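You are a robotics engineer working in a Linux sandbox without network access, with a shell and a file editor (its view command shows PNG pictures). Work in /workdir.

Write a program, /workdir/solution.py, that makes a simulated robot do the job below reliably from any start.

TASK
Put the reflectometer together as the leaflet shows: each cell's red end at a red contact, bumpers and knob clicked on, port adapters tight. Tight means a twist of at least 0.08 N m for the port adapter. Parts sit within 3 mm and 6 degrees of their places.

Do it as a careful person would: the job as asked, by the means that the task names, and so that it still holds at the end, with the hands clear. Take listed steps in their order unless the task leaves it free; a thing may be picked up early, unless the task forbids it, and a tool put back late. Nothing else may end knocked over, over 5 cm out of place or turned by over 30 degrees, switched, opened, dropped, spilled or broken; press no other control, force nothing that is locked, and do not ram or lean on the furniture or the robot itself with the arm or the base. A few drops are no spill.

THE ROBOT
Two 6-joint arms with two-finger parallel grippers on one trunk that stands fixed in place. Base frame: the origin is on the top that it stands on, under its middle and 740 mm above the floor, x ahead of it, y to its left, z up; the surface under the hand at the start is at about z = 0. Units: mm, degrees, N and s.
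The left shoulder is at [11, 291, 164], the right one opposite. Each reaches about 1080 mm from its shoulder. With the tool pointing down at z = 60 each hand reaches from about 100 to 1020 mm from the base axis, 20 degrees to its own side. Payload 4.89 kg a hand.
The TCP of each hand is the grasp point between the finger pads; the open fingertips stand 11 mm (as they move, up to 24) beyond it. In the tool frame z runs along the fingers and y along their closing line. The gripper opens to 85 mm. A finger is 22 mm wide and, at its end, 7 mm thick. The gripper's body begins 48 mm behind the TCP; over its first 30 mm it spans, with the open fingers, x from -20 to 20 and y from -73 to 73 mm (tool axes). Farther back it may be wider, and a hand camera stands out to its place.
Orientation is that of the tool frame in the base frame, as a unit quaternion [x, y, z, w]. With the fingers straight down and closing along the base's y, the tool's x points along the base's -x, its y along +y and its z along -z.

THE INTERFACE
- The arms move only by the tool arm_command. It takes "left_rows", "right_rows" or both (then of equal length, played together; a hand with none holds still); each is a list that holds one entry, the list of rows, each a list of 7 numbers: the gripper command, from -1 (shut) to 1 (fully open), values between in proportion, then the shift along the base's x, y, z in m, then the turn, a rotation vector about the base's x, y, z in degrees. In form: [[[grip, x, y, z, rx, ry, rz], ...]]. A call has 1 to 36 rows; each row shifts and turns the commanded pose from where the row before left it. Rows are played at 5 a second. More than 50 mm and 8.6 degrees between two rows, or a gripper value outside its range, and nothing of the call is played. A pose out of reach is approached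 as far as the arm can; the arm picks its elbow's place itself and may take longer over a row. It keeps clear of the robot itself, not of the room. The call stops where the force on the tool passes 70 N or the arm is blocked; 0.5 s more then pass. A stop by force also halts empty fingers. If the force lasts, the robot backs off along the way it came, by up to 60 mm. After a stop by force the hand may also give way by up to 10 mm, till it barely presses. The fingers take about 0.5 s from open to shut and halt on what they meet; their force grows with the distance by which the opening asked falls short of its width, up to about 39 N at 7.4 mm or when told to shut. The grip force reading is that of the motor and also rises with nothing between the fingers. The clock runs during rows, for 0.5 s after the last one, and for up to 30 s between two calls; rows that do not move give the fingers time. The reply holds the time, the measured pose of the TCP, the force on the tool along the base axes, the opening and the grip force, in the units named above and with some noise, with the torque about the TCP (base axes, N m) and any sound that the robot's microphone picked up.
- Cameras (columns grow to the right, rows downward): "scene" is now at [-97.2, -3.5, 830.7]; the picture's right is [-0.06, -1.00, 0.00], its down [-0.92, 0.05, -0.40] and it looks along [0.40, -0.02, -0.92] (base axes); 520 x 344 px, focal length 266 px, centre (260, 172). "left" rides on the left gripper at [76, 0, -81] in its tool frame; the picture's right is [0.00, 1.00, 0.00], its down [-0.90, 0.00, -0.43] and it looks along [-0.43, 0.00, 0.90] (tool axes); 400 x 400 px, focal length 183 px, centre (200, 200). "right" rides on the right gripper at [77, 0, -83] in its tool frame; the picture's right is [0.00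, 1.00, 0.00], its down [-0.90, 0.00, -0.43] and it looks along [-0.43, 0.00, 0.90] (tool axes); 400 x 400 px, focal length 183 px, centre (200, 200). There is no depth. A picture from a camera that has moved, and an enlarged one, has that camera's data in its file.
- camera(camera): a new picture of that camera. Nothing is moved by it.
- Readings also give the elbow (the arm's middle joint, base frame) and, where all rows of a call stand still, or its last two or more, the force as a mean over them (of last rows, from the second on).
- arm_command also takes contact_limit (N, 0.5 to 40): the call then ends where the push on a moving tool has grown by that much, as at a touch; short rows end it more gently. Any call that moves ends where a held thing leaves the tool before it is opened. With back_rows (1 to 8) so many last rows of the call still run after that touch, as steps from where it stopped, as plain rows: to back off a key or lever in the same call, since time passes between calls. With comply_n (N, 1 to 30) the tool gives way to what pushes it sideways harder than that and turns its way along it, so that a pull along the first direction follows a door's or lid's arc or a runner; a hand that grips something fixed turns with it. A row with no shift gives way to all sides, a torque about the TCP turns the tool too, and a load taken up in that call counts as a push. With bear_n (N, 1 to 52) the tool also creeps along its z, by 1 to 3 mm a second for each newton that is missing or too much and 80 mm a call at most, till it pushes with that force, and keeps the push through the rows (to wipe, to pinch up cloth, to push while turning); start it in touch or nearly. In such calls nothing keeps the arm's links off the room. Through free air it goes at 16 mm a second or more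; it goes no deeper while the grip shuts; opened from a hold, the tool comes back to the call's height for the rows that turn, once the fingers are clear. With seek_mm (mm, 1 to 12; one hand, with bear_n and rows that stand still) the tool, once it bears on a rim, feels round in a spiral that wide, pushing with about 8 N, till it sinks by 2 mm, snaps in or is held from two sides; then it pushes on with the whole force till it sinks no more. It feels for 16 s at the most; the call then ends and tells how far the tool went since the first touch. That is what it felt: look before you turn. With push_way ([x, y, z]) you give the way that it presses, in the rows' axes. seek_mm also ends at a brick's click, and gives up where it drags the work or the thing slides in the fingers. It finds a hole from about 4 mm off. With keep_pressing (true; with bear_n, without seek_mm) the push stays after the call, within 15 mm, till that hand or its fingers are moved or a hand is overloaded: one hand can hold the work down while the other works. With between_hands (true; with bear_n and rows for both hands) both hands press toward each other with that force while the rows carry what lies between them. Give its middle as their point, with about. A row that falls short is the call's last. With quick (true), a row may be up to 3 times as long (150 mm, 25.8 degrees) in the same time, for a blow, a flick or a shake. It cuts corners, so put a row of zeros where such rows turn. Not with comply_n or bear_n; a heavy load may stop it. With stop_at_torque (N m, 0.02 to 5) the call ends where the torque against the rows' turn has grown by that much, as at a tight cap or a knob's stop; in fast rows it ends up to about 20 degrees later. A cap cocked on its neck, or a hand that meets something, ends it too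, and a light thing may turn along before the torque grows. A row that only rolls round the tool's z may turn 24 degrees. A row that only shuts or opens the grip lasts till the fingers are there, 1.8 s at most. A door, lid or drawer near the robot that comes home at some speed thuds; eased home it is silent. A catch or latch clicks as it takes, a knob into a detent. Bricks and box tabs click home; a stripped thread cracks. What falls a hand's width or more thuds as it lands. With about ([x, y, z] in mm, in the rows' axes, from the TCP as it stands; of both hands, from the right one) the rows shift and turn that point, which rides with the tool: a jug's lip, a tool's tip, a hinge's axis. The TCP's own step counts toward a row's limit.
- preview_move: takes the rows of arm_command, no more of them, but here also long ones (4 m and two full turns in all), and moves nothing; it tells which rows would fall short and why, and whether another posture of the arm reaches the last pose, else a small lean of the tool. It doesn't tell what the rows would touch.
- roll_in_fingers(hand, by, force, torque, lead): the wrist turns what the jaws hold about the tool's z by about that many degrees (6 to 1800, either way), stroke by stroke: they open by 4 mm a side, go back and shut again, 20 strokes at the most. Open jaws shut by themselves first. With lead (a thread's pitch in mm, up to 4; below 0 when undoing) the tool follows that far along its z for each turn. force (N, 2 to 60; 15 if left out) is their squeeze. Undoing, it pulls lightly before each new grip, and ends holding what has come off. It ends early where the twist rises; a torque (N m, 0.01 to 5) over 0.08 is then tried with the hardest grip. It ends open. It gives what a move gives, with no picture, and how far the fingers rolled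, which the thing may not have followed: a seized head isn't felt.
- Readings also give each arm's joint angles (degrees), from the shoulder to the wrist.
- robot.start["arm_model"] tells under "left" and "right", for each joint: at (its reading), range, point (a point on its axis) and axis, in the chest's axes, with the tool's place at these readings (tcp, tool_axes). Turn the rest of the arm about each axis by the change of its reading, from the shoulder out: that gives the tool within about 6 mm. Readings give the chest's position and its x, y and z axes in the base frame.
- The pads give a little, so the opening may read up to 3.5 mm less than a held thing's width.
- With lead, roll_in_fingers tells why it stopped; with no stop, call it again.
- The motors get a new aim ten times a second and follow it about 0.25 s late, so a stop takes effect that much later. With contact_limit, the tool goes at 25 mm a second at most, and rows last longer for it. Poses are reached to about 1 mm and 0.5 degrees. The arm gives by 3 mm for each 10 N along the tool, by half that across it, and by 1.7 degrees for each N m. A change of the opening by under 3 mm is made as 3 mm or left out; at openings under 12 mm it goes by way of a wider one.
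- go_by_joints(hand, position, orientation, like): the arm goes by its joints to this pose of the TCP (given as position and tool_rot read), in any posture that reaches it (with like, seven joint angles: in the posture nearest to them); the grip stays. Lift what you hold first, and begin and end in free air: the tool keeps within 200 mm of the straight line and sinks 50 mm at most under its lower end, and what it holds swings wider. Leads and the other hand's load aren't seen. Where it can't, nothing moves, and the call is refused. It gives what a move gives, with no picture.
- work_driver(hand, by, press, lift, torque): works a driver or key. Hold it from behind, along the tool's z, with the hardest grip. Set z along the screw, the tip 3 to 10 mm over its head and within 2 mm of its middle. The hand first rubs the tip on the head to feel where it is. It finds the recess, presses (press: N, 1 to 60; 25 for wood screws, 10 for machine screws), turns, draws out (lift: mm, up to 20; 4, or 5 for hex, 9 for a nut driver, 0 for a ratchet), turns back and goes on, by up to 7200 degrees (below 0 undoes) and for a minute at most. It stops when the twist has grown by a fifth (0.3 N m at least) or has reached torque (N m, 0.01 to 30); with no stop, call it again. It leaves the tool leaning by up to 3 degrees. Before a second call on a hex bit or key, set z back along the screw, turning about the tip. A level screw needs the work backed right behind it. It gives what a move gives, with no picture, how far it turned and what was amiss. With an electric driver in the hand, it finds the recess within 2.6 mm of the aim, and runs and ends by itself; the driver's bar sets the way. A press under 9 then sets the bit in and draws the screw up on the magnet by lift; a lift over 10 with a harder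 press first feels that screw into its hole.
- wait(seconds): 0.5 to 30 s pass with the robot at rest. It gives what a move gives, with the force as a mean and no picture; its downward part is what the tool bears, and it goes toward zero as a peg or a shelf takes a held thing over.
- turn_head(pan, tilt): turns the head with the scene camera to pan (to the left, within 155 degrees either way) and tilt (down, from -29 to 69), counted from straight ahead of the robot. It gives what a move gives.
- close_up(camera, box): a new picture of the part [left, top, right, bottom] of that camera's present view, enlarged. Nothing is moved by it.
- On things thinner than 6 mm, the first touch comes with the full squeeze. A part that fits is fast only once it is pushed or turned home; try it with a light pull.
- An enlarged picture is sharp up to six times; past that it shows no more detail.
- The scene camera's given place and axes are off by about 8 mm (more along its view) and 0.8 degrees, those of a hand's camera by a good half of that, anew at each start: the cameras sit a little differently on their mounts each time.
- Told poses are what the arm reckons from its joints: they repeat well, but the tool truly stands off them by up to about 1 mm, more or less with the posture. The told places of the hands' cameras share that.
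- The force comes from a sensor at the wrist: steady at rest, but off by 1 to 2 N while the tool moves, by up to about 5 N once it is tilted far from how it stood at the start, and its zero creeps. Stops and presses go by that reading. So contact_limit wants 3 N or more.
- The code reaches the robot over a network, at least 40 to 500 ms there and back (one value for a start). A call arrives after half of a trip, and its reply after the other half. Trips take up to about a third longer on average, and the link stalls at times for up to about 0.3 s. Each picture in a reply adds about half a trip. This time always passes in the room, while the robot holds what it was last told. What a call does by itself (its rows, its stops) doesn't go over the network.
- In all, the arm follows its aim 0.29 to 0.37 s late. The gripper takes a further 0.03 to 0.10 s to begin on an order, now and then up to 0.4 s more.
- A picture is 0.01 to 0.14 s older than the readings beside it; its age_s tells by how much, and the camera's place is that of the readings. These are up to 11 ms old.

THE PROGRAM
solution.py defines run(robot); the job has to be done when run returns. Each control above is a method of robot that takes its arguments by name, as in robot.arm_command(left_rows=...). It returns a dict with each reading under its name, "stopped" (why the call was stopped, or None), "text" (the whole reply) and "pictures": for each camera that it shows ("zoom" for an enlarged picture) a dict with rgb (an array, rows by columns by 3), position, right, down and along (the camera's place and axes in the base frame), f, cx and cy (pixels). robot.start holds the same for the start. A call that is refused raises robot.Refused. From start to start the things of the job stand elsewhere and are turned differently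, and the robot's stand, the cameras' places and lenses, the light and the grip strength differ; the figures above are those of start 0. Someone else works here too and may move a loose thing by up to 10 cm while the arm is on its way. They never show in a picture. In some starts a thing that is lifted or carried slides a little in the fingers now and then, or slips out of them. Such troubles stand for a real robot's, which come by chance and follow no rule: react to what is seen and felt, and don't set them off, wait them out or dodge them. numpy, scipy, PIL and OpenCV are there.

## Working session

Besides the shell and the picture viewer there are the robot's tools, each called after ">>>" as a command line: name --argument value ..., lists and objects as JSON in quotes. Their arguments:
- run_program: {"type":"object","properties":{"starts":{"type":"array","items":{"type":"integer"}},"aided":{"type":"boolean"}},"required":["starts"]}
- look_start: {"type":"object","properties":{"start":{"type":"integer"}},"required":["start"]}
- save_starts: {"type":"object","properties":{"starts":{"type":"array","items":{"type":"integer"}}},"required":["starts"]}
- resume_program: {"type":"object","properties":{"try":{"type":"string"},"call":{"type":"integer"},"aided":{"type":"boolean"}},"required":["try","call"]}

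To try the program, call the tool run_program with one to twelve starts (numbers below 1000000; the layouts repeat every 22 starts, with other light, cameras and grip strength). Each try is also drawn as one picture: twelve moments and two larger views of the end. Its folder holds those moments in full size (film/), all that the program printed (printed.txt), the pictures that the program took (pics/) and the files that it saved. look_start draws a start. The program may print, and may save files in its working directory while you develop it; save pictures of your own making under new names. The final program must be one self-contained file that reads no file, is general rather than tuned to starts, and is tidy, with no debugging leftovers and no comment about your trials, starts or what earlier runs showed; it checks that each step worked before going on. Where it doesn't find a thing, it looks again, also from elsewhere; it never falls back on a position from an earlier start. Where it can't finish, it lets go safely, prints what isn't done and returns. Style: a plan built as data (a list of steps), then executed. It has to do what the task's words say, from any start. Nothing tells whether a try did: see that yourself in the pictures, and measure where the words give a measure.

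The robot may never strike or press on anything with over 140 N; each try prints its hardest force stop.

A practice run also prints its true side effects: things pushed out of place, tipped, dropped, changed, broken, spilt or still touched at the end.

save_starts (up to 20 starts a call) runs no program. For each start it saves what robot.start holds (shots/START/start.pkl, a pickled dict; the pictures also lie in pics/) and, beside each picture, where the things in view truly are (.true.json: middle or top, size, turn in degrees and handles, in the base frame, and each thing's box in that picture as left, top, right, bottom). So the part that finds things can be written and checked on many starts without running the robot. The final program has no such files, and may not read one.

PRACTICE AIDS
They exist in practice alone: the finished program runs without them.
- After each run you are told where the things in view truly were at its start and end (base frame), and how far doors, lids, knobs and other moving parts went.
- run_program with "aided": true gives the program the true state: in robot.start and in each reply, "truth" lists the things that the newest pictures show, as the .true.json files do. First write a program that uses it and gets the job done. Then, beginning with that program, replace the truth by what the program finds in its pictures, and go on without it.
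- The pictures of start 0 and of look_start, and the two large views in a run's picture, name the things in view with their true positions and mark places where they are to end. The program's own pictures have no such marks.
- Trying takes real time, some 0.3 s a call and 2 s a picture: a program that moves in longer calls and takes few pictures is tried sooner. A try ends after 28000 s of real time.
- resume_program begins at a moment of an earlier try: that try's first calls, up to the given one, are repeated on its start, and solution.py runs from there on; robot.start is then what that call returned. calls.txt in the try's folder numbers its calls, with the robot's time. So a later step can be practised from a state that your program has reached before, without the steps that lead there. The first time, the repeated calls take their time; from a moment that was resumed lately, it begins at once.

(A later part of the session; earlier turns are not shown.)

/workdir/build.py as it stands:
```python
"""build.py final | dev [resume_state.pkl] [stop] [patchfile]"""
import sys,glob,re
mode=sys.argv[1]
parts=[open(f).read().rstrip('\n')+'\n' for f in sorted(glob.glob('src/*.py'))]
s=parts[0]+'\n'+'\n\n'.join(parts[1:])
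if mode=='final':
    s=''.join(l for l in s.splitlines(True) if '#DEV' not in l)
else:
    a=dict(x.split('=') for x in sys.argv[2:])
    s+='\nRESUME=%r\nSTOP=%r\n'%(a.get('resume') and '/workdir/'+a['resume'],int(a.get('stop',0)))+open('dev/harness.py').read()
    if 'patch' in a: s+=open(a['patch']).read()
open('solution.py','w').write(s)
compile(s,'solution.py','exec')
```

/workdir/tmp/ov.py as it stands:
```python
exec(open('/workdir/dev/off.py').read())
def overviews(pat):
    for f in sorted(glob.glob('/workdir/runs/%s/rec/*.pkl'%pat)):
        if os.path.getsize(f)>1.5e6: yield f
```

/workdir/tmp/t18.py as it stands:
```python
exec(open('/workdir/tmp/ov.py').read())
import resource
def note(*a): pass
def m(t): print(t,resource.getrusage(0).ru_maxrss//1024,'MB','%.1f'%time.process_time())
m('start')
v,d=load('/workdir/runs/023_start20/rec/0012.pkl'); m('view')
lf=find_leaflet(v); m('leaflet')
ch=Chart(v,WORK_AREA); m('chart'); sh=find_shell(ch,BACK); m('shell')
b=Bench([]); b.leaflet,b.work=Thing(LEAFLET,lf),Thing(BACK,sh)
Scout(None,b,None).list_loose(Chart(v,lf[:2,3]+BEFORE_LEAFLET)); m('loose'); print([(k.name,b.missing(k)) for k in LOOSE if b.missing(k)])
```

View /workdir/tmp/m.png

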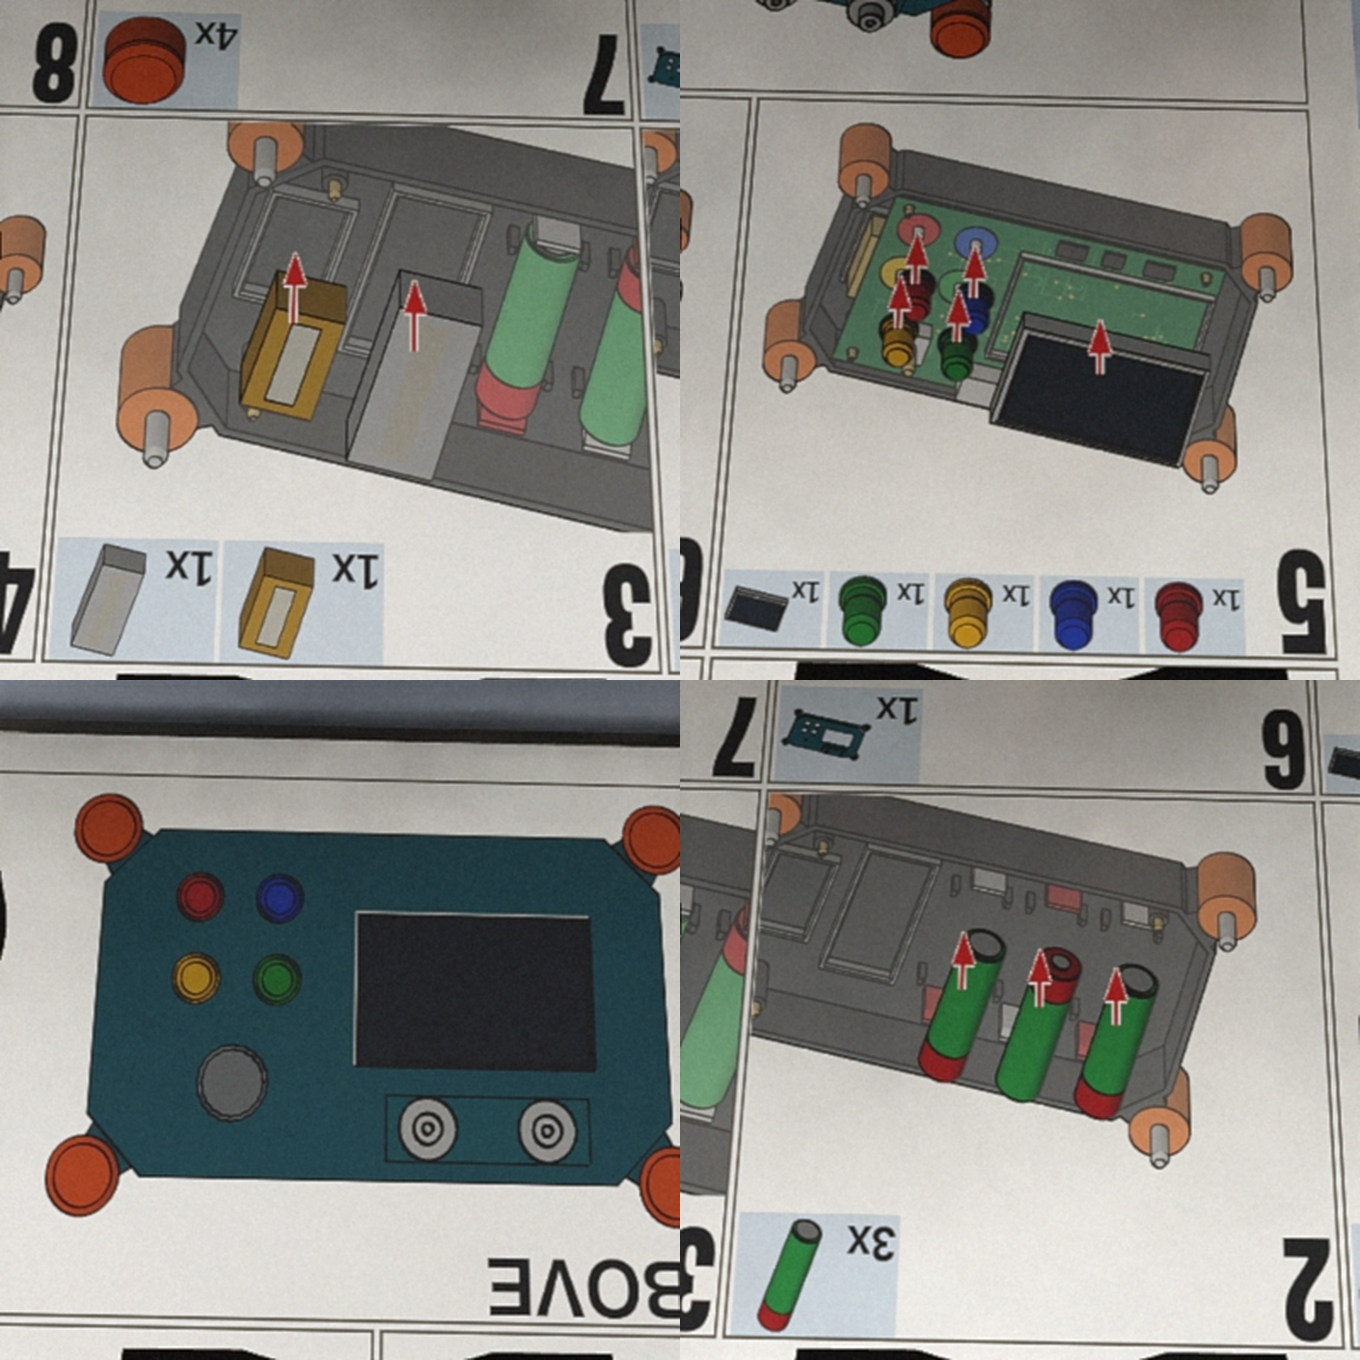

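```bash
cd /workdir && python3 build.py dev && python3 tmp/t18.py && rm -rf tmp/src_023 && cp -r src tmp/src_023; du -sh runs; df -h /workdir | tail -1
```

```text
start 81 MB 0.6
view 355 MB 1.2
leaflet 355 MB 2.8
chart 355 MB 2.9
shell 355 MB 6.0
loose 355 MB 15.9
[('board rest', 1)]
2.4G	runs
/dev/vda        252G  3.8G   78G   5% /
```

>>> run_program --starts '[39,42,22,23,25,27,28,30,46,48,51,53]'

```text
start 39: the program ran to its end; ended at 2500 s after 1021 calls; force stops 0; side effects: none; picture: runs/025_start39/film.png
truly, at the start (base frame, mm): back shell middle [313.0, -38.0, 22.0], turned -91.0 degrees; banded cell middle [278.0, -194.0, 15.0], turned -96.0 degrees; banded cell middle [274.0, -232.0, 15.0], turned -96.0 degrees; banded cell middle [131.0, -225.0, 9.0], turned 69.0 degrees; detector module middle [483.0, -386.0, 9.0], turned 16.0 degrees; keypad board middle [464.0, 291.0, 29.0], turned -57.0 degrees; display module middle [163.0, -76.0, 6.0], turned -68.0 degrees; blue key cap middle [396.0, -232.0, 10.0], turned 63.0 degrees; front shell middle [122.0, 200.0, 14.0], turned -171.0 degrees; jog knob middle [300.0, -383.0, 7.0], turned -165.0 degrees; port adapter middle [447.0, -228.0, 10.0], turned 163.0 degrees; port adapter middle [392.0, -291.0, 10.0], turned -169.0 degrees; corner bumper middle [329.0, 109.0, 8.0], turned 99.0 degrees; corner bumper middle [458.0, 7.0, 8.0], turned 42.0 degrees; corner bumper middle [441.0, -47.0, 8.0], turned -92.0 degrees; corner bumper middle [452.0, -98.0, 8.0], turned -126.0 degrees
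truly, at the end (base frame, mm): back shell middle [339.0, -22.0, 22.0], turned -91.0 degrees; banded cell middle [340.0, 45.0, 12.0], turned -91.0 degrees; banded cell middle [339.0, 13.0, 12.0], turned 89.0 degrees; detector module middle [338.0, -94.0, 12.0], turned 89.0 degrees; keypad board middle [339.0, -22.0, 37.0], turned -91.0 degrees; display module middle [336.0, 10.0, 31.0], turned -91.0 degrees; blue key cap middle [305.0, -57.0, 35.0], turned 148.0 degrees; front shell middle [339.0, -22.0, 41.0], turned -91.0 degrees; jog knob middle [300.0, -383.0, 7.0], turned -165.0 degrees; port adapter middle [454.0, -204.0, 9.0], turned 160.0 degrees; port adapter middle [392.0, -291.0, 10.0], turned -169.0 degrees; corner bumper middle [397.0, 75.0, 41.0], turned 68.0 degrees; corner bumper middle [285.0, 77.0, 41.0], turned 55.0 degrees; corner bumper middle [393.0, -121.0, 41.0], turned 28.0 degrees; corner bumper middle [281.0, -119.0, 41.0], turned -104.0 degrees
Trying again: the work was not where it had been.
Trying again: the cell slipped out of the fingers.
Trying again: the cell slipped out of the fingers.
Trying again: the port adapter slipped out of the fingers.
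Trying again: the port adapter does not lie as it seemed to.
Trying again: the port adapter does not lie as it seemed to.
Trying again: the port adapter does not lie as it seemed to.
Trying again: the port adapter does not lie as it seemed to.
Trying again: the port adapter does not lie as it seemed to.
Trying again: the port adapter does not lie as it seemed to.
Trying again: the port adapter does not lie as it seemed to.
Trying again: the port adapter does not lie as it seemed to.
Trying again: the port adapter does not lie as it seemed to.
Trying again: the port adapter does not lie as it seemed to.
Trying again: the port adapter does not lie as it seemed to.
Trying again: the port adapter does not lie as it seemed to.
Trying again: the port adapter has moved.
Not fitted: port adapter, port adapter, jog knob

start 42: the program ran to its end; ended at 1267 s after 562 calls; force stops 0; side effects: none; picture: runs/025_start42/film.png
truly, at the start (base frame, mm): back shell middle [231.0, 13.0, 22.0], turned -5.0 degrees; banded cell middle [207.0, -112.0, 9.0], turned 73.0 degrees; banded cell middle [265.0, -233.0, 15.0], turned 175.0 degrees; banded cell middle [124.0, -130.0, 9.0], turned 8.0 degrees; laser module middle [532.0, -305.0, 9.0], turned 111.0 degrees; detector module middle [501.0, -421.0, 9.0], turned 146.0 degrees; keypad board middle [411.0, 337.0, 29.0], turned 81.0 degrees; display module middle [435.0, -143.0, 6.0], turned 174.0 degrees; blue key cap middle [439.0, -78.0, 10.0], turned 164.0 degrees; front shell middle [227.0, 282.0, 14.0], turned -104.0 degrees; jog knob middle [356.0, -345.0, 7.0], turned 173.0 degrees; port adapter middle [452.0, -230.0, 10.0], turned 67.0 degrees; port adapter middle [381.0, -206.0, 10.0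], turned 118.0 degrees; corner bumper middle [387.0, 76.0, 8.0], turned 126.0 degrees; corner bumper middle [419.0, 130.0, 8.0], turned 67.0 degrees; corner bumper middle [399.0, -12.0, 8.0], turned -159.0 degrees
truly, at the end (base frame, mm): back shell middle [230.0, 13.0, 22.0], turned -5.0 degrees; laser module middle [264.0, 10.0, 12.0], turned 175.0 degrees; keypad board middle [229.0, 12.0, 37.0], turned -5.0 degrees; display module middle [197.0, 11.0, 31.0], turned 175.0 degrees; blue key cap middle [262.0, -24.0, 35.0], turned -141.0 degrees; front shell middle [230.0, 13.0, 41.0], turned -5.0 degrees; port adapter middle [217.0, 54.0, 60.0], turned 122.0 degrees; port adapter middle [177.0, 57.0, 60.0], turned 93.0 degrees; corner bumper middle [332.0, 60.0, 41.0], turned -164.0 degrees; corner bumper middle [322.0, -52.0, 41.0], turned 28.0 degrees; corner bumper middle [127.0, -34.0, 41.0], turned -164.0 degrees; corner bumper middle [137.0, 77.0, 41.0], turned 156.0 degrees
The reflectometer is together.

start 22: the program ran to its end; ended at 1291 s after 579 calls; force stops 0; side effects: none; picture: runs/025_start22/film.png
truly, at the start (base frame, mm): back shell middle [202.0, 43.0, 22.0], turned 164.0 degrees; banded cell middle [300.0, -147.0, 15.0], turned -83.0 degrees; banded cell middle [305.0, -185.0, 15.0], turned -83.0 degrees; banded cell middle [150.0, -239.0, 9.0], turned 170.0 degrees; detector module middle [293.0, -299.0, 9.0], turned -69.0 degrees; keypad board middle [436.0, 309.0, 29.0], turned -73.0 degrees; display module middle [435.0, -333.0, 6.0], turned 48.0 degrees; green key cap middle [403.0, -414.0, 10.0], turned -30.0 degrees; red key cap middle [386.0, -190.0, 10.0], turned 68.0 degrees; front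 shell middle [158.0, 265.0, 14.0], turned 175.0 degrees; port adapter middle [393.0, -104.0, 10.0], turned -17.0 degrees; port adapter middle [451.0, -189.0, 10.0], turned 155.0 degrees; corner bumper middle [467.0, 130.0, 8.0], turned 145.0 degrees; corner bumper middle [414.0, -17.0, 8.0], turned -177.0 degrees; corner bumper middle [364.0, -54.0, 8.0], turned 142.0 degrees; corner bumper middle [466.0, -87.0, 8.0], turned 131.0 degrees
truly, at the end (base frame, mm): back shell middle [202.0, 42.0, 22.0], turned 164.0 degrees; banded cell middle [265.0, 25.0, 12.0], turned 164.0 degrees; keypad board middle [202.0, 42.0, 37.0], turned 164.0 degrees; display module middle [234.0, 37.0, 31.0], turned 164.0 degrees; red key cap middle [150.0, 92.0, 35.0], turned 153.0 degrees; front shell middle [202.0, 42.0, 41.0], turned 164.0 degrees; jog knob middle [147.0, 30.0, 48.0], turned 66.0 degrees; port adapter middle [245.0, -12.0, 60.0], turned 57.0 degrees; port adapter middle [206.0, 0.0, 60.0], turned -146.0 degrees; corner bumper middle [281.0, -39.0, 41.0], turned -81.0 degrees; corner bumper middle [312.0, 69.0, 41.0], turned 32.0 degrees; corner bumper middle [92.0, 16.0, 41.0], turned -39.0 degrees; corner bumper middle [123.0, 123.0, 41.0], turned 40.0 degrees
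The reflectometer is together.

start 23: the program ran to its end; ended at 1334 s after 606 calls; force stops 0; side effects: none; picture: runs/025_start23/film.png
truly, at the start (base frame, mm): back shell middle [169.0, 114.0, 22.0], turned -3.0 degrees; banded cell middle [263.0, -12.0, 9.0], turned 108.0 degrees; banded cell middle [279.0, -128.0, 15.0], turned -87.0 degrees; banded cell middle [188.0, -188.0, 9.0], turned 78.0 degrees; laser module middle [116.0, -17.0, 9.0], turned 28.0 degrees; detector module middle [148.0, -268.0, 9.0], turned -7.0 degrees; keypad board middle [446.0, 401.0, 29.0], turned -84.0 degrees; display module middle [395.0, -25.0, 6.0], turned 124.0 degrees; green key cap middle [442.0, -185.0, 10.0], turned -171.0 degrees; yellow key cap middle [411.0, -274.0, 10.0], turned -47.0 degrees; blue key cap middle [474.0, -79.0, 10.0], turned 164.0 degrees; red key cap middle [578.0, -232.0, 10.0], turned 119.0 degrees; front shell middle [224.0, 436.0, 14.0], turned -67.0 degrees; jog knob middle [518.0, -344.0, 7.0], turned 68.0 degrees; port adapter middle [476.0, -3.0, 10.0], turned -172.0 degrees; port adapter middle [349.0, -223.0, 10.0], turned -117.0 degrees
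truly, at the end (base frame, mm): back shell middle [168.0, 114.0, 22.0], turned -3.0 degrees; keypad board middle [168.0, 114.0, 37.0], turned -3.0 degrees; display module middle [136.0, 112.0, 31.0], turned 177.0 degrees; front shell middle [168.0, 114.0, 41.0], turned -3.0 degrees; jog knob middle [220.0, 138.0, 48.0], turned 135.0 degrees; port adapter middle [114.0, 156.0, 60.0], turned -142.0 degrees; port adapter middle [154.0, 154.0, 60.0], turned -135.0 degrees; corner bumper middle [263.0, 53.0, 41.0], turned -99.0 degrees; corner bumper middle [68.0, 63.0, 41.0], turned 118.0 degrees; corner bumper middle [73.0, 175.0, 41.0], turned -71.0 degrees; corner bumper middle [269.0, 165.0, 41.0], turned 170.0 degrees
Trying again: the cell slipped out of the fingers.
Trying again: the red key cap does not lie as it seemed to.
The reflectometer is together.

start 25: the program ran to its end; ended at 1182 s after 581 calls; force stops 0; side effects: none; picture: runs/025_start25/film.png
truly, at the start (base frame, mm): back shell middle [293.0, -34.0, 22.0], turned -94.0 degrees; banded cell middle [336.0, -286.0, 15.0], turned -55.0 degrees; banded cell middle [358.0, -317.0, 15.0], turned -55.0 degrees; banded cell middle [380.0, -349.0, 15.0], turned -55.0 degrees; laser module middle [65.0, -129.0, 9.0], turned 125.0 degrees; detector module middle [251.0, -334.0, 9.0], turned 66.0 degrees; keypad board middle [537.0, 240.0, 24.0], turned 121.0 degrees; display module middle [440.0, -484.0, 6.0], turned 90.0 degrees; blue key cap middle [455.0, -147.0, 10.0], turned -17.0 degrees; front shell middle [292.0, 245.0, 14.0], turned -128.0 degrees; port adapter middle [426.0, -194.0, 10.0], turned 163.0 degrees; port adapter middle [457.0, -345.0, 10.0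], turned 7.0 degrees; corner bumper middle [424.0, 60.0, 8.0], turned 81.0 degrees; corner bumper middle [413.0, -13.0, 8.0], turned 121.0 degrees; corner bumper middle [363.0, -190.0, 8.0], turned 137.0 degrees; corner bumper middle [426.0, -93.0, 8.0], turned 17.0 degrees
truly, at the end (base frame, mm): back shell middle [292.0, -34.0, 22.0], turned -94.0 degrees; keypad board middle [292.0, -35.0, 37.0], turned -94.0 degrees; display module middle [291.0, -2.0, 31.0], turned 86.0 degrees; front shell middle [292.0, -35.0, 41.0], turned -94.0 degrees; jog knob middle [315.0, -87.0, 48.0], turned -154.0 degrees; port adapter middle [336.0, 18.0, 60.0], turned -105.0 degrees; port adapter middle [333.0, -22.0, 60.0], turned 125.0 degrees; corner bumper middle [355.0, 59.0, 41.0], turned -177.0 degrees; corner bumper middle [341.0, -136.0, 41.0], turned 42.0 degrees; corner bumper middle [229.0, -128.0, 41.0], turned -152.0 degrees; corner bumper middle [244.0, 68.0, 41.0], turned 13.0 degrees
The reflectometer is together.

start 27: the program ran to its end; ended at 1282 s after 585 calls; force stops 0; side effects: none; picture: runs/025_start27/film.png
truly, at the start (base frame, mm): back shell middle [310.0, 22.0, 22.0], turned -91.0 degrees; banded cell middle [246.0, -160.0, 15.0], turned -94.0 degrees; banded cell middle [361.0, -144.0, 9.0], turned -175.0 degrees; banded cell middle [240.0, -236.0, 15.0], turned -94.0 degrees; laser module middle [379.0, -345.0, 9.0], turned 63.0 degrees; detector module middle [292.0, -367.0, 9.0], turned -162.0 degrees; keypad board middle [490.0, 354.0, 25.0], turned -157.0 degrees; display module middle [159.0, 5.0, 6.0], turned 16.0 degrees; green key cap middle [477.0, -110.0, 10.0], turned -101.0 degrees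; blue key cap middle [407.0, 95.0, 10.0], turned -80.0 degrees; front shell middle [248.0, 340.0, 14.0], turned -127.0 degrees; jog knob middle [254.0, -430.0, 7.0], turned 68.0 degrees; port adapter middle [440.0, -225.0, 10.0], turned -83.0 degrees; port adapter middle [458.0, -275.0, 10.0], turned -61.0 degrees; corner bumper middle [414.0, 177.0, 8.0], turned 92.0 degrees; corner bumper middle [451.0, 71.0, 8.0], turned -101.0 degrees
truly, at the end (base frame, mm): back shell middle [310.0, 23.0, 22.0], turned -91.0 degrees; keypad board middle [310.0, 23.0, 37.0], turned -91.0 degrees; display module middle [308.0, 55.0, 31.0], turned -91.0 degrees; front shell middle [310.0, 23.0, 41.0], turned -91.0 degrees; jog knob middle [336.0, -27.0, 48.0], turned 128.0 degrees; corner bumper middle [368.0, 120.0, 41.0], turned -170.0 degrees; corner bumper middle [364.0, -76.0, 41.0], turned -118.0 degrees; corner bumper middle [256.0, 122.0, 41.0], turned -22.0 degrees; corner bumper middle [252.0, -74.0, 41.0], turned 15.0 degrees
Trying again: the fingers shut to 0.0 mm on the display module.
Trying again: the display module does not lie as it seemed to.
The reflectometer is together.

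start 28: the program ran to its end; ended at 1292 s after 646 calls; force stops 0; side effects: none; picture: runs/025_start28/film.png
truly, at the start (base frame, mm): back shell middle [295.0, -80.0, 22.0], turned -90.0 degrees; banded cell middle [160.0, -168.0, 9.0], turned -171.0 degrees; banded cell middle [366.0, -291.0, 9.0], turned -175.0 degrees; laser module middle [461.0, -241.0, 9.0], turned 156.0 degrees; keypad board middle [361.0, 193.0, 29.0], turned -79.0 degrees; display module middle [550.0, -383.0, 6.0], turned -76.0 degrees; red key cap middle [72.0, -215.0, 10.0], turned 129.0 degrees; front shell middle [87.0, 188.0, 14.0], turned -131.0 degrees; jog knob middle [403.0, -424.0, 7.0], turned 43.0 degrees; corner bumper middle [399.0, 15.0, 8.0], turned -175.0 degrees; corner bumper middle [443.0, -33.0, 8.0], turned -17.0 degrees; corner bumper middle [401.0, -148.0, 8.0], turned 132.0 degrees; corner bumper middle [402.0, -214.0, 8.0], turned -52.0 degrees; leaflet middle [604.0, -100.0, 133.0], turned -89.0 degrees; board rest middle [375.0, 199.0, 8.0], turned -78.0 degrees
truly, at the end (base frame, mm): back shell middle [295.0, -80.0, 22.0], turned -90.0 degrees; keypad board middle [295.0, -79.0, 37.0], turned -90.0 degrees; display module middle [291.0, -48.0, 31.0], turned -90.0 degrees; front shell middle [295.0, -80.0, 41.0], turned -90.0 degrees; jog knob middle [322.0, -129.0, 48.0], turned 87.0 degrees; port adapter middle [335.0, -24.0, 60.0], turned -12.0 degrees; port adapter middle [335.0, -64.0, 60.0], turned -92.0 degrees; corner bumper middle [239.0, 18.0, 41.0], turned 155.0 degrees; corner bumper middle [351.0, 18.0, 41.0], turned 73.0 degrees; corner bumper middle [351.0, -178.0, 41.0], turned 68.0 degrees; corner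 bumper middle [239.0, -178.0, 41.0], turned -18.0 degrees
Trying again: the cell slipped out of the fingers.
Trying again: the detector module slipped out of the fingers.
The reflectometer is together.

start 30: the program ran to its end; ended at 1294 s after 567 calls; force stops 0; side effects: none; picture: runs/025_start30/film.png
truly, at the start (base frame, mm): back shell middle [284.0, -61.0, 22.0], turned -88.0 degrees; banded cell middle [97.0, -215.0, 9.0], turned -114.0 degrees; banded cell middle [271.0, -232.0, 15.0], turned -117.0 degrees; banded cell middle [280.0, -331.0, 15.0], turned -90.0 degrees; laser module middle [502.0, -408.0, 9.0], turned 165.0 degrees; detector module middle [407.0, -293.0, 9.0], turned 94.0 degrees; keypad board middle [437.0, 23.0, 29.0], turned 93.0 degrees; display module middle [108.0, -76.0, 6.0], turned -81.0 degrees; yellow key cap middle [367.0, -400.0, 10.0], turned 110.0 degrees; front shell middle [141.0, 208.0, 14.0], turned 26.0 degrees; jog knob middle [410.0, -532.0, 7.0], turned 114.0 degrees; port adapter middle [403.0, -341.0, 10.0], turned -134.0 degrees; port adapter middle [435.0, -230.0, 10.0], turned 149.0 degrees; corner bumper middle [403.0, -137.0, 8.0], turned -107.0 degrees; corner bumper middle [389.0, -248.0, 8.0], turned -88.0 degrees; leaflet middle [604.0, -110.0, 133.0], turned -90.0 degrees
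truly, at the end (base frame, mm): back shell middle [284.0, -61.0, 22.0], turned -89.0 degrees; keypad board middle [285.0, -60.0, 37.0], turned -89.0 degrees; display module middle [280.0, -29.0, 31.0], turned -89.0 degrees; front shell middle [284.0, -61.0, 41.0], turned -88.0 degrees; jog knob middle [313.0, -110.0, 48.0], turned 178.0 degrees; port adapter middle [323.0, -4.0, 60.0], turned -148.0 degrees; corner bumper middle [338.0, 39.0, 41.0], turned 13.0 degrees; corner bumper middle [343.0, -157.0, 41.0], turned 121.0 degrees; corner bumper middle [226.0, 36.0, 41.0], turned -82.0 degrees; corner bumper middle [231.0, -160.0, 41.0], turned 135.0 degrees
The reflectometer is together.

start 46: the program ran to its end; ended at 1334 s after 569 calls; force stops 0; side effects: none; picture: runs/025_start46/film.png
truly, at the start (base frame, mm): back shell middle [263.0, 20.0, 22.0], turned -80.0 degrees; banded cell middle [284.0, -128.0, 9.0], turned -93.0 degrees; banded cell middle [175.0, -140.0, 9.0], turned 136.0 degrees; banded cell middle [299.0, -331.0, 9.0], turned 151.0 degrees; laser module middle [474.0, -372.0, 9.0], turned 102.0 degrees; detector module middle [328.0, -439.0, 9.0], turned 158.0 degrees; keypad board middle [503.0, 325.0, 29.0], turned -145.0 degrees; display module middle [370.0, -183.0, 6.0], turned 93.0 degrees; green key cap middle [394.0, -301.0, 10.0], turned 94.0 degrees; yellow key cap middle [453.0, -145.0, 10.0], turned 46.0 degrees; blue key cap middle [318.0, -490.0, 10.0], turned 54.0 degrees; red key cap middle [463.0, -305.0, 10.0], turned -137.0 degrees; front shell middle [221.0, 282.0, 14.0], turned 1.0 degrees; jog knob middle [449.0, -255.0, 7.0], turned 106.0 degrees; port adapter middle [454.0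, -193.0, 10.0], turned -93.0 degrees; port adapter middle [357.0, -352.0, 10.0], turned -116.0 degrees
truly, at the end (base frame, mm): back shell middle [263.0, 20.0, 22.0], turned -80.0 degrees; keypad board middle [264.0, 20.0, 37.0], turned -80.0 degrees; display module middle [255.0, 51.0, 31.0], turned 100.0 degrees; yellow key cap middle [269.0, -44.0, 35.0], turned 3.0 degrees; front shell middle [263.0, 20.0, 41.0], turned -80.0 degrees; jog knob middle [299.0, -24.0, 48.0], turned 149.0 degrees; port adapter middle [293.0, 82.0, 60.0], turned -8.0 degrees; port adapter middle [300.0, 43.0, 60.0], turned 8.0 degrees; corner bumper middle [302.0, 126.0, 41.0], turned -22.0 degrees; corner bumper middle [336.0, -67.0, 41.0], turned -108.0 degrees; corner bumper middle [225.0, -86.0, 41.0], turned 113.0 degrees; corner bumper middle [191.0, 107.0, 41.0], turned -22.0 degrees
Trying again: the cell slipped out of the fingers.
The reflectometer is together.

start 48: the program ran to its end; ended at 1291 s after 569 calls; force stops 0; side effects: none; picture: runs/025_start48/film.png
truly, at the start (base frame, mm): back shell middle [214.0, 96.0, 22.0], turned 178.0 degrees; banded cell middle [200.0, -37.0, 15.0], turned -56.0 degrees; banded cell middle [222.0, -69.0, 15.0], turned -56.0 degrees; banded cell middle [141.0, -179.0, 9.0], turned 29.0 degrees; laser module middle [159.0, -263.0, 9.0], turned -79.0 degrees; detector module middle [373.0, -211.0, 9.0], turned -59.0 degrees; keypad board middle [502.0, 394.0, 29.0], turned 90.0 degrees; display module middle [344.0, -50.0, 6.0], turned -93.0 degrees; green key cap middle [551.0, -268.0, 10.0], turned 32.0 degrees; yellow key cap middle [317.0, -284.0, 10.0], turned 178.0 degrees; blue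 key cap middle [380.0, 161.0, 10.0], turned -65.0 degrees; red key cap middle [537.0, -201.0, 10.0], turned 146.0 degrees; front shell middle [265.0, 360.0, 14.0], turned 4.0 degrees; jog knob middle [366.0, -129.0, 7.0], turned 114.0 degrees; port adapter middle [280.0, -177.0, 10.0], turned -120.0 degrees; port adapter middle [480.0, -283.0, 10.0], turned -144.0 degrees
truly, at the end (base frame, mm): back shell middle [215.0, 95.0, 22.0], turned 178.0 degrees; keypad board middle [214.0, 95.0, 37.0], turned 179.0 degrees; display module middle [246.0, 98.0, 31.0], turned -2.0 degrees; front shell middle [215.0, 95.0, 41.0], turned 178.0 degrees; jog knob middle [164.0, 69.0, 48.0], turned 152.0 degrees; port adapter middle [269.0, 53.0, 60.0], turned -154.0 degrees; port adapter middle [229.0, 55.0, 60.0], turned -101.0 degrees; corner bumper middle [314.0, 148.0, 41.0], turned 69.0 degrees; corner bumper middle [118.0, 154.0, 41.0], turned 22.0 degrees; corner bumper middle [115.0, 42.0, 41.0], turned 68.0 degrees; corner bumper middle [311.0, 36.0, 41.0], turned 29.0 degrees
Trying again: the fingers shut to 0.0 mm on the detector module.
Trying again: the detector module does not lie as it seemed to.
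The reflectometer is together.

start 51: the program ran to its end; ended at 1306 s after 568 calls; force stops 0; side effects: none; picture: runs/025_start51/film.png
truly, at the start (base frame, mm): back shell middle [309.0, 26.0, 22.0], turned -92.0 degrees; banded cell middle [59.0, -123.0, 9.0], turned -171.0 degrees; banded cell middle [319.0, -180.0, 15.0], turned -91.0 degrees; banded cell middle [98.0, -216.0, 9.0], turned 97.0 degrees; laser module middle [447.0, -400.0, 9.0], turned 164.0 degrees; detector module middle [238.0, -301.0, 9.0], turned -33.0 degrees; keypad board middle [528.0, 319.0, 29.0], turned 37.0 degrees; display module middle [123.0, 18.0, 6.0], turned -35.0 degrees; green key cap middle [535.0, -315.0, 10.0], turned 105.0 degrees; blue key cap middle [460.0, -118.0, 10.0], turned 117.0 degrees; front shell middle [195.0, 300.0, 14.0], turned 87.0 degrees; jog knob middle [504.0, -384.0, 7.0], turned 89.0 degrees; port adapter middle [406.0, -112.0, 10.0], turned 180.0 degrees; port adapter middle [458.0, -234.0, 10.0], turned -46.0 degrees; corner bumper middle [325.0, 191.0, 8.0], turned -89.0 degrees; corner bumper middle [415.0, 88.0, 8.0], turned -100.0 degrees
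truly, at the end (base frame, mm): back shell middle [307.0, 28.0, 22.0], turned -92.0 degrees; banded cell middle [310.0, 94.0, 12.0], turned -92.0 degrees; keypad board middle [306.0, 27.0, 37.0], turned -92.0 degrees; display module middle [304.0, 60.0, 31.0], turned -93.0 degrees; blue key cap middle [272.0, -7.0, 35.0], turned -154.0 degrees; front shell middle [306.0, 28.0, 41.0], turned -92.0 degrees; jog knob middle [331.0, -24.0, 48.0], turned 147.0 degrees; port adapter middle [348.0, 82.0, 60.0], turned -92.0 degrees; port adapter middle [347.0, 42.0, 60.0], turned 23.0 degrees; corner bumper middle [367.0, 123.0, 41.0], turned 164.0 degrees; corner bumper middle [359.0, -73.0, 41.0], turned -117.0 degrees; corner bumper middle [255.0, 128.0, 41.0], turned 78.0 degrees; corner bumper middle [247.0, -68.0, 41.0], turned -67.0 degrees
The reflectometer is together.

start 53: the program ran to its end; ended at 1597 s after 746 calls; force stops 0; side effects: none; picture: runs/025_start53/film.png
truly, at the start (base frame, mm): back shell middle [244.0, -89.0, 22.0], turned -176.0 degrees; banded cell middle [243.0, -271.0, 15.0], turned -83.0 degrees; banded cell middle [350.0, -303.0, 9.0], turned 116.0 degrees; banded cell middle [248.0, -444.0, 9.0], turned -95.0 degrees; laser module middle [337.0, -379.0, 9.0], turned 12.0 degrees; detector module middle [334.0, -460.0, 9.0], turned -113.0 degrees; keypad board middle [483.0, 226.0, 26.0], turned -30.0 degrees; display module middle [505.0, -420.0, 6.0], turned -100.0 degrees; green key cap middle [323.0, -248.0, 10.0], turned -18.0 degrees; yellow key cap middle [488.0, -512.0, 10.0], turned 28.0 degrees; front shell middle [233.0, 236.0, 14.0], turned 129.0 degrees; jog knob middle [397.0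, -431.0, 7.0], turned -144.0 degrees; port adapter middle [473.0, -231.0, 10.0], turned -4.0 degrees; port adapter middle [469.0, -291.0, 10.0], turned 30.0 degrees; corner bumper middle [442.0, 77.0, 8.0], turned -40.0 degrees; corner bumper middle [342.0, 46.0, 8.0], turned 28.0 degrees
truly, at the end (base frame, mm): back shell middle [245.0, -90.0, 22.0], turned -175.0 degrees; keypad board middle [245.0, -89.0, 37.0], turned -175.0 degrees; display module middle [276.0, -82.0, 31.0], turned 5.0 degrees; front shell middle [245.0, -89.0, 41.0], turned -175.0 degrees; jog knob middle [198.0, -121.0, 48.0], turned -78.0 degrees; port adapter middle [305.0, -124.0, 60.0], turned -38.0 degrees; port adapter middle [265.0, -128.0, 60.0], turned 34.0 degrees; corner bumper middle [143.0, -42.0, 41.0], turned -50.0 degrees; corner bumper middle [152.0, -154.0, 41.0], turned 108.0 degrees; corner bumper middle [348.0, -137.0, 41.0], turned 25.0 degrees; corner bumper middle [339.0, -26.0, 41.0], turned 166.0 degrees
Trying again: the detector module slipped out of the fingers.
Trying again: the detector module does not lie as it seemed to.
Trying again: no blue key cap was found.
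Trying again: the fingers shut to 0.0 mm on the blue key cap.
Trying again: the fingers shut to 0.0 mm on the green key cap.
Trying again: the green key cap does not lie as it seemed to.
The reflectometer is together.
```

```bash
cd /workdir && python3 summ.py 025 && ls runs | tail -15 && wc -l src/*
```

```text
025_start22 1: -0.1 | 2: -0.3 | 3: 0.4 | 4: 0.1 | 5: 3.2 3.4~-0.2 | 6: -0.7 | 7: 0.1 | 8: DOWN 0.4 | 9: -0.3 | 10: -0.3 | 11: -0.4 | 12: -0.0 | 13: 0.7 f1.8 p0.7* | 14: 0.5 f1.7 p0.5* | 15: 0.1 f1.1 p-0.2* | 16: <0.91 x-1.8 y-0.6 z4.0 p-1.2> -0.5 f1.9 p0.8* | 17: 0.2 R f0.2 | 18: 0.2 R f-0.3 | 19: -0.6 f0.6 p-0.6* | 20: END leaflet 508 0
025_start23 1: SLIP L E0 | 2: 0.1 | 3: 0.5 | 4: 2.6 0.2 | 5: na na DOWN -0.1 | 6: -0.3 | 7: X L E0 -0.1 | 8: <0.67 x1.8 y0.5 z-5.5 p2.3> 9.6~2.6 | 9: -0.5 | 10: <0.81 x1.0 y0.1 z-2.2 p1.2> -0.2 | 11: 0.2 | 12: L L L L L E0 0.2 | 13: 0.5 f1.4 p0.2* | 14: 0.9 f1.4 p0.5* | 15: 0.1 f1.6 p0.4* | 16: -0.1 f1.3 p0.2* | 17: 0.1 R f-0.2 | 18: 0.3 R f0.0 | 19: -0.4 f1.5 p0.1* | 20: END leaflet 513 0
025_start25 1: -0.1 | 2: -0.2 | 3: 0.0 | 4: 2.8 -0.3 | 5: -0.3 | 6: -0.4 | 7: DOWN 7.0~1.6 | 8: <0.71 x1.9 y-0.7 z-2.3 p0.7> -0.9 | 9: -0.1 | 10: -0.2 | 11: -0.0 | 12: -0.3 | 13: 7.4~0.1 f1.5 p0.5* | 14: 9.6~0.0 f1.4 p0.4* | 15: 10.1~0.5 f1.7 p0.7* | 16: 0.1 f1.4 p0.4* | 17: 0.1 R f0.2 | 18: 0.2 R f0.5 | 19: DOWN -1.0 f1.1 p-0.0* | 20: END leaflet 508 -1
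025_start27 1: 0.3 | 2: 0.1 | 3: -0.6 | 4: 0.1 | 5: 0.4 | 6: -0.7 | 7: <0.75 x1.0 y-0.1 z-0.8 p2.9> -0.3 | 8: <0.75 x1.9 y-0.0 z-2.8 p1.1> -0.6 | 9: -0.2 | 10: -0.6 | 11: X X L E0 0.7 | 12: 1.0 | 13: 0.2 f1.7 p0.4* | 14: 11.1~2.4 f1.4 p0.2* | 15: 0.7 f1.6 p0.5* | 16: 10.9~2.4 f1.5 p0.3* | 17: 0.9 R f-0.0 | 18: 0.5 R f0.5 | 19: DOWN -0.7 f1.3 p0.2* | 20: END leaflet 511 -1
025_start28 1: 0.3 | 2: 0.4 | 3: DOWN SLIP L E0 DOWN <1.00 x-1.8 y-0.2 z3.0 p0.1> -0.1 | 4: 0.1 | 5: SLIP L E0 3.1 0.0 | 6: -0.6 | 7: <0.65 x-0.2 y-0.4 z-3.1 p-0.1> 0.8 | 8: DOWN <0.70 x2.0 y0.3 z-3.0 p2.2> -0.4 | 9: 0.5 | 10: -0.4 | 11: -0.3 | 12: -0.5 | 13: 0.5 f1.4 p0.5* | 14: 0.3 f1.5 p0.3* | 15: 6.9~0.0 f1.6 p0.3* | 16: 0.3 f1.5 p0.5* | 17: 0.4 R f-0.1 | 18: DOWN 0.4 R f-0.1 | 19: 7.3~-0.8 f1.3 p0.3* | 20: END leaflet 512 1
025_start30 1: 0.5 | 2: 0.6 | 3: -0.3 | 4: -0.2 | 5: 3.7 -0.1 | 6: 2.0 | 7: na na <0.67 x1.0 y0.7 z-4.2 p2.1> 9.5~2.7 | 8: 0.1 | 9: <0.73 x1.3 y-0.6 z-2.5 p0.5> -0.7 | 10: 0.0 | 11: 0.3 | 12: 15.1 16.0~-0.5 | 13: 7.3~0.1 f1.6 p0.8* | 14: 7.4~0.3 f1.6 p0.4* | 15: 0.1 f1.0 p0.2* | 16: 0.2 f1.4 p0.1* | 17: 0.4 R f0.4 | 18: 0.2 R f0.1 | 19: -1.3 f1.2 p0.1* | 20: END leaflet 514 -1
025_start39 1: X 0.1 | 2: SLIP L E0 SLIP L E0 -0.1 | 3: 0.1 | 4: 0.6 | 5: -0.3 | 6: <0.81 x0.5 y0.5 z0.5 p-3.7> -0.1 | 7: -0.2 | 8: 0.1 | 9: -0.4 | 10: -0.3 | 11: -0.5 | 12: -0.3 | 13: 0.3 f1.5 p0.6* | 14: 0.1 f1.7 p0.4* | 15: 0.1 f1.7 p0.4* | 16: 0.7 f1.6 p0.7* | 17: SLIP L X L X L X L L E1 X L X L L E1 X L L E1 X L L E1 X L L E1 X L L E1 X L L E1 X L L E1 X L X END leaflet 505 -2
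025_start42 1: 0.1 | 2: 0.5 | 3: DOWN -0.1 | 4: -0.1 | 5: -0.5 | 6: 2.4 -0.7 | 7: -0.4 | 8: -0.2 | 9: -0.0 | 10: <0.73 x1.3 y0.2 z-1.9 p1.2> -0.6 | 11: 0.1 | 12: -0.1 | 13: -0.0 f1.9 p0.5* | 14: 7.6~0.3 f1.8 p0.8* | 15: -0.1 f1.6 p0.7* | 16: -0.5 f1.8 p0.6* | 17: 0.8 R f0.5 | 18: 0.5 R f0.3 | 19: -0.7 f1.4 p0.3* | 20: END leaflet 510 -0
025_start46 1: 0.8 | 2: SLIP L E0 -0.1 | 3: 0.4 | 4: -0.3 | 5: 0.4 | 6: 2.3 | 7: 0.1 | 8: 0.6 | 9: -0.4 | 10: -0.1 | 11: -0.0 | 12: 15.0 14.2~-0.6 | 13: 0.0 f1.3 p0.0* | 14: 7.2~0.2 f1.5 p0.1* | 15: 0.3 f1.4 p0.5* | 16: <0.76 x-2.7 y-0.0 z5.9 p-3.7> 6.9~-2.7 f1.2 p0.2* | 17: 0.5 R f0.5 | 18: 0.3 R f0.3 | 19: -0.5 f1.3 p0.2* | 20: END leaflet 514 1
025_start48 1: -0.9 | 2: -0.0 | 3: 0.3 | 4: 0.3 | 5: X X L E0 -0.3 | 6: -0.5 | 7: 0.0 | 8: -0.1 | 9: -0.8 | 10: -0.0 | 11: -0.5 | 12: 0.2 | 13: 0.2 f1.7 p0.5* | 14: 0.3 f1.4 p0.1* | 15: 0.5 f1.9 p0.7* | 16: 0.5 f1.4 p0.6* | 17: 0.2 R f-0.2 | 18: 0.8 R f-0.7 | 19: 7.6~-0.6 f1.1 p-0.1* | 20: END leaflet 510 0
025_start51 1: -0.1 | 2: 0.3 | 3: 0.1 | 4: -0.2 | 5: <0.89 x-0.4 y-0.4 z3.5 p-0.2> -0.2 | 6: 0.0 | 7: -0.7 | 8: <0.78 x2.5 y-0.8 z-2.6 p1.1> -0.5 | 9: DOWN -0.4 | 10: -0.4 | 11: 0.2 | 12: 15.8 <0.79 x0.1 y0.1 z2.8 p0.7> 18.6~2.3 <0.84 x-0.1 y0.2 z2.2 p0.0> | 13: 0.2 f1.2 p-0.0* | 14: 0.6 f1.3 p0.0* | 15: -0.1 f1.0 p-0.1* | 16: 0.5 f2.2 p0.8* | 17: 0.2 R f0.0 | 18: 0.2 R f0.5 | 19: -0.9 f1.5 p0.2* | 20: END leaflet 511 -0
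025_start53 1: -0.8 | 2: -0.1 | 3: -0.0 | 4: 0.1 | 5: SLIP L E1 DOWN X L E2 DOWN DOWN 0.3 | 6: -0.9 | 7: <0.75 x3.1 y-0.3 z-4.4 p1.1> 10.9~3.6 | 8: L L L L L L L L L X L L E0 X DOWN -0.2 | 9: -0.4 | 10: X X L E0 0.0 | 11: -0.1 | 12: -0.4 | 13: 8.2~-0.2 f1.7 p0.6* | 14: 8.2~0.1 f1.2 p-0.1* | 15: -0.1 f1.1 p-0.1* | 16: 4.8~0.3 f0.9 p-0.1* | 17: 0.2 R f-0.1 | 18: 0.4 R f-0.4 | 19: -0.0 f1.3 p-0.1* | 20: END leaflet 510 2
023_start20
023_start21
024_start16
025_start22
025_start23
025_start25
025_start27
025_start28
025_start30
025_start39
025_start42
025_start46
025_start48
025_start51
025_start53
    15 src/00_head.py
   216 src/10_geometry.py
   154 src/20_parts.py
   251 src/30_vision.py
   234 src/40_survey.py
   259 src/50_arm.py
   314 src/55_planner.py
   197 src/58_scout.py
   281 src/60_job.py
  1921 total
```

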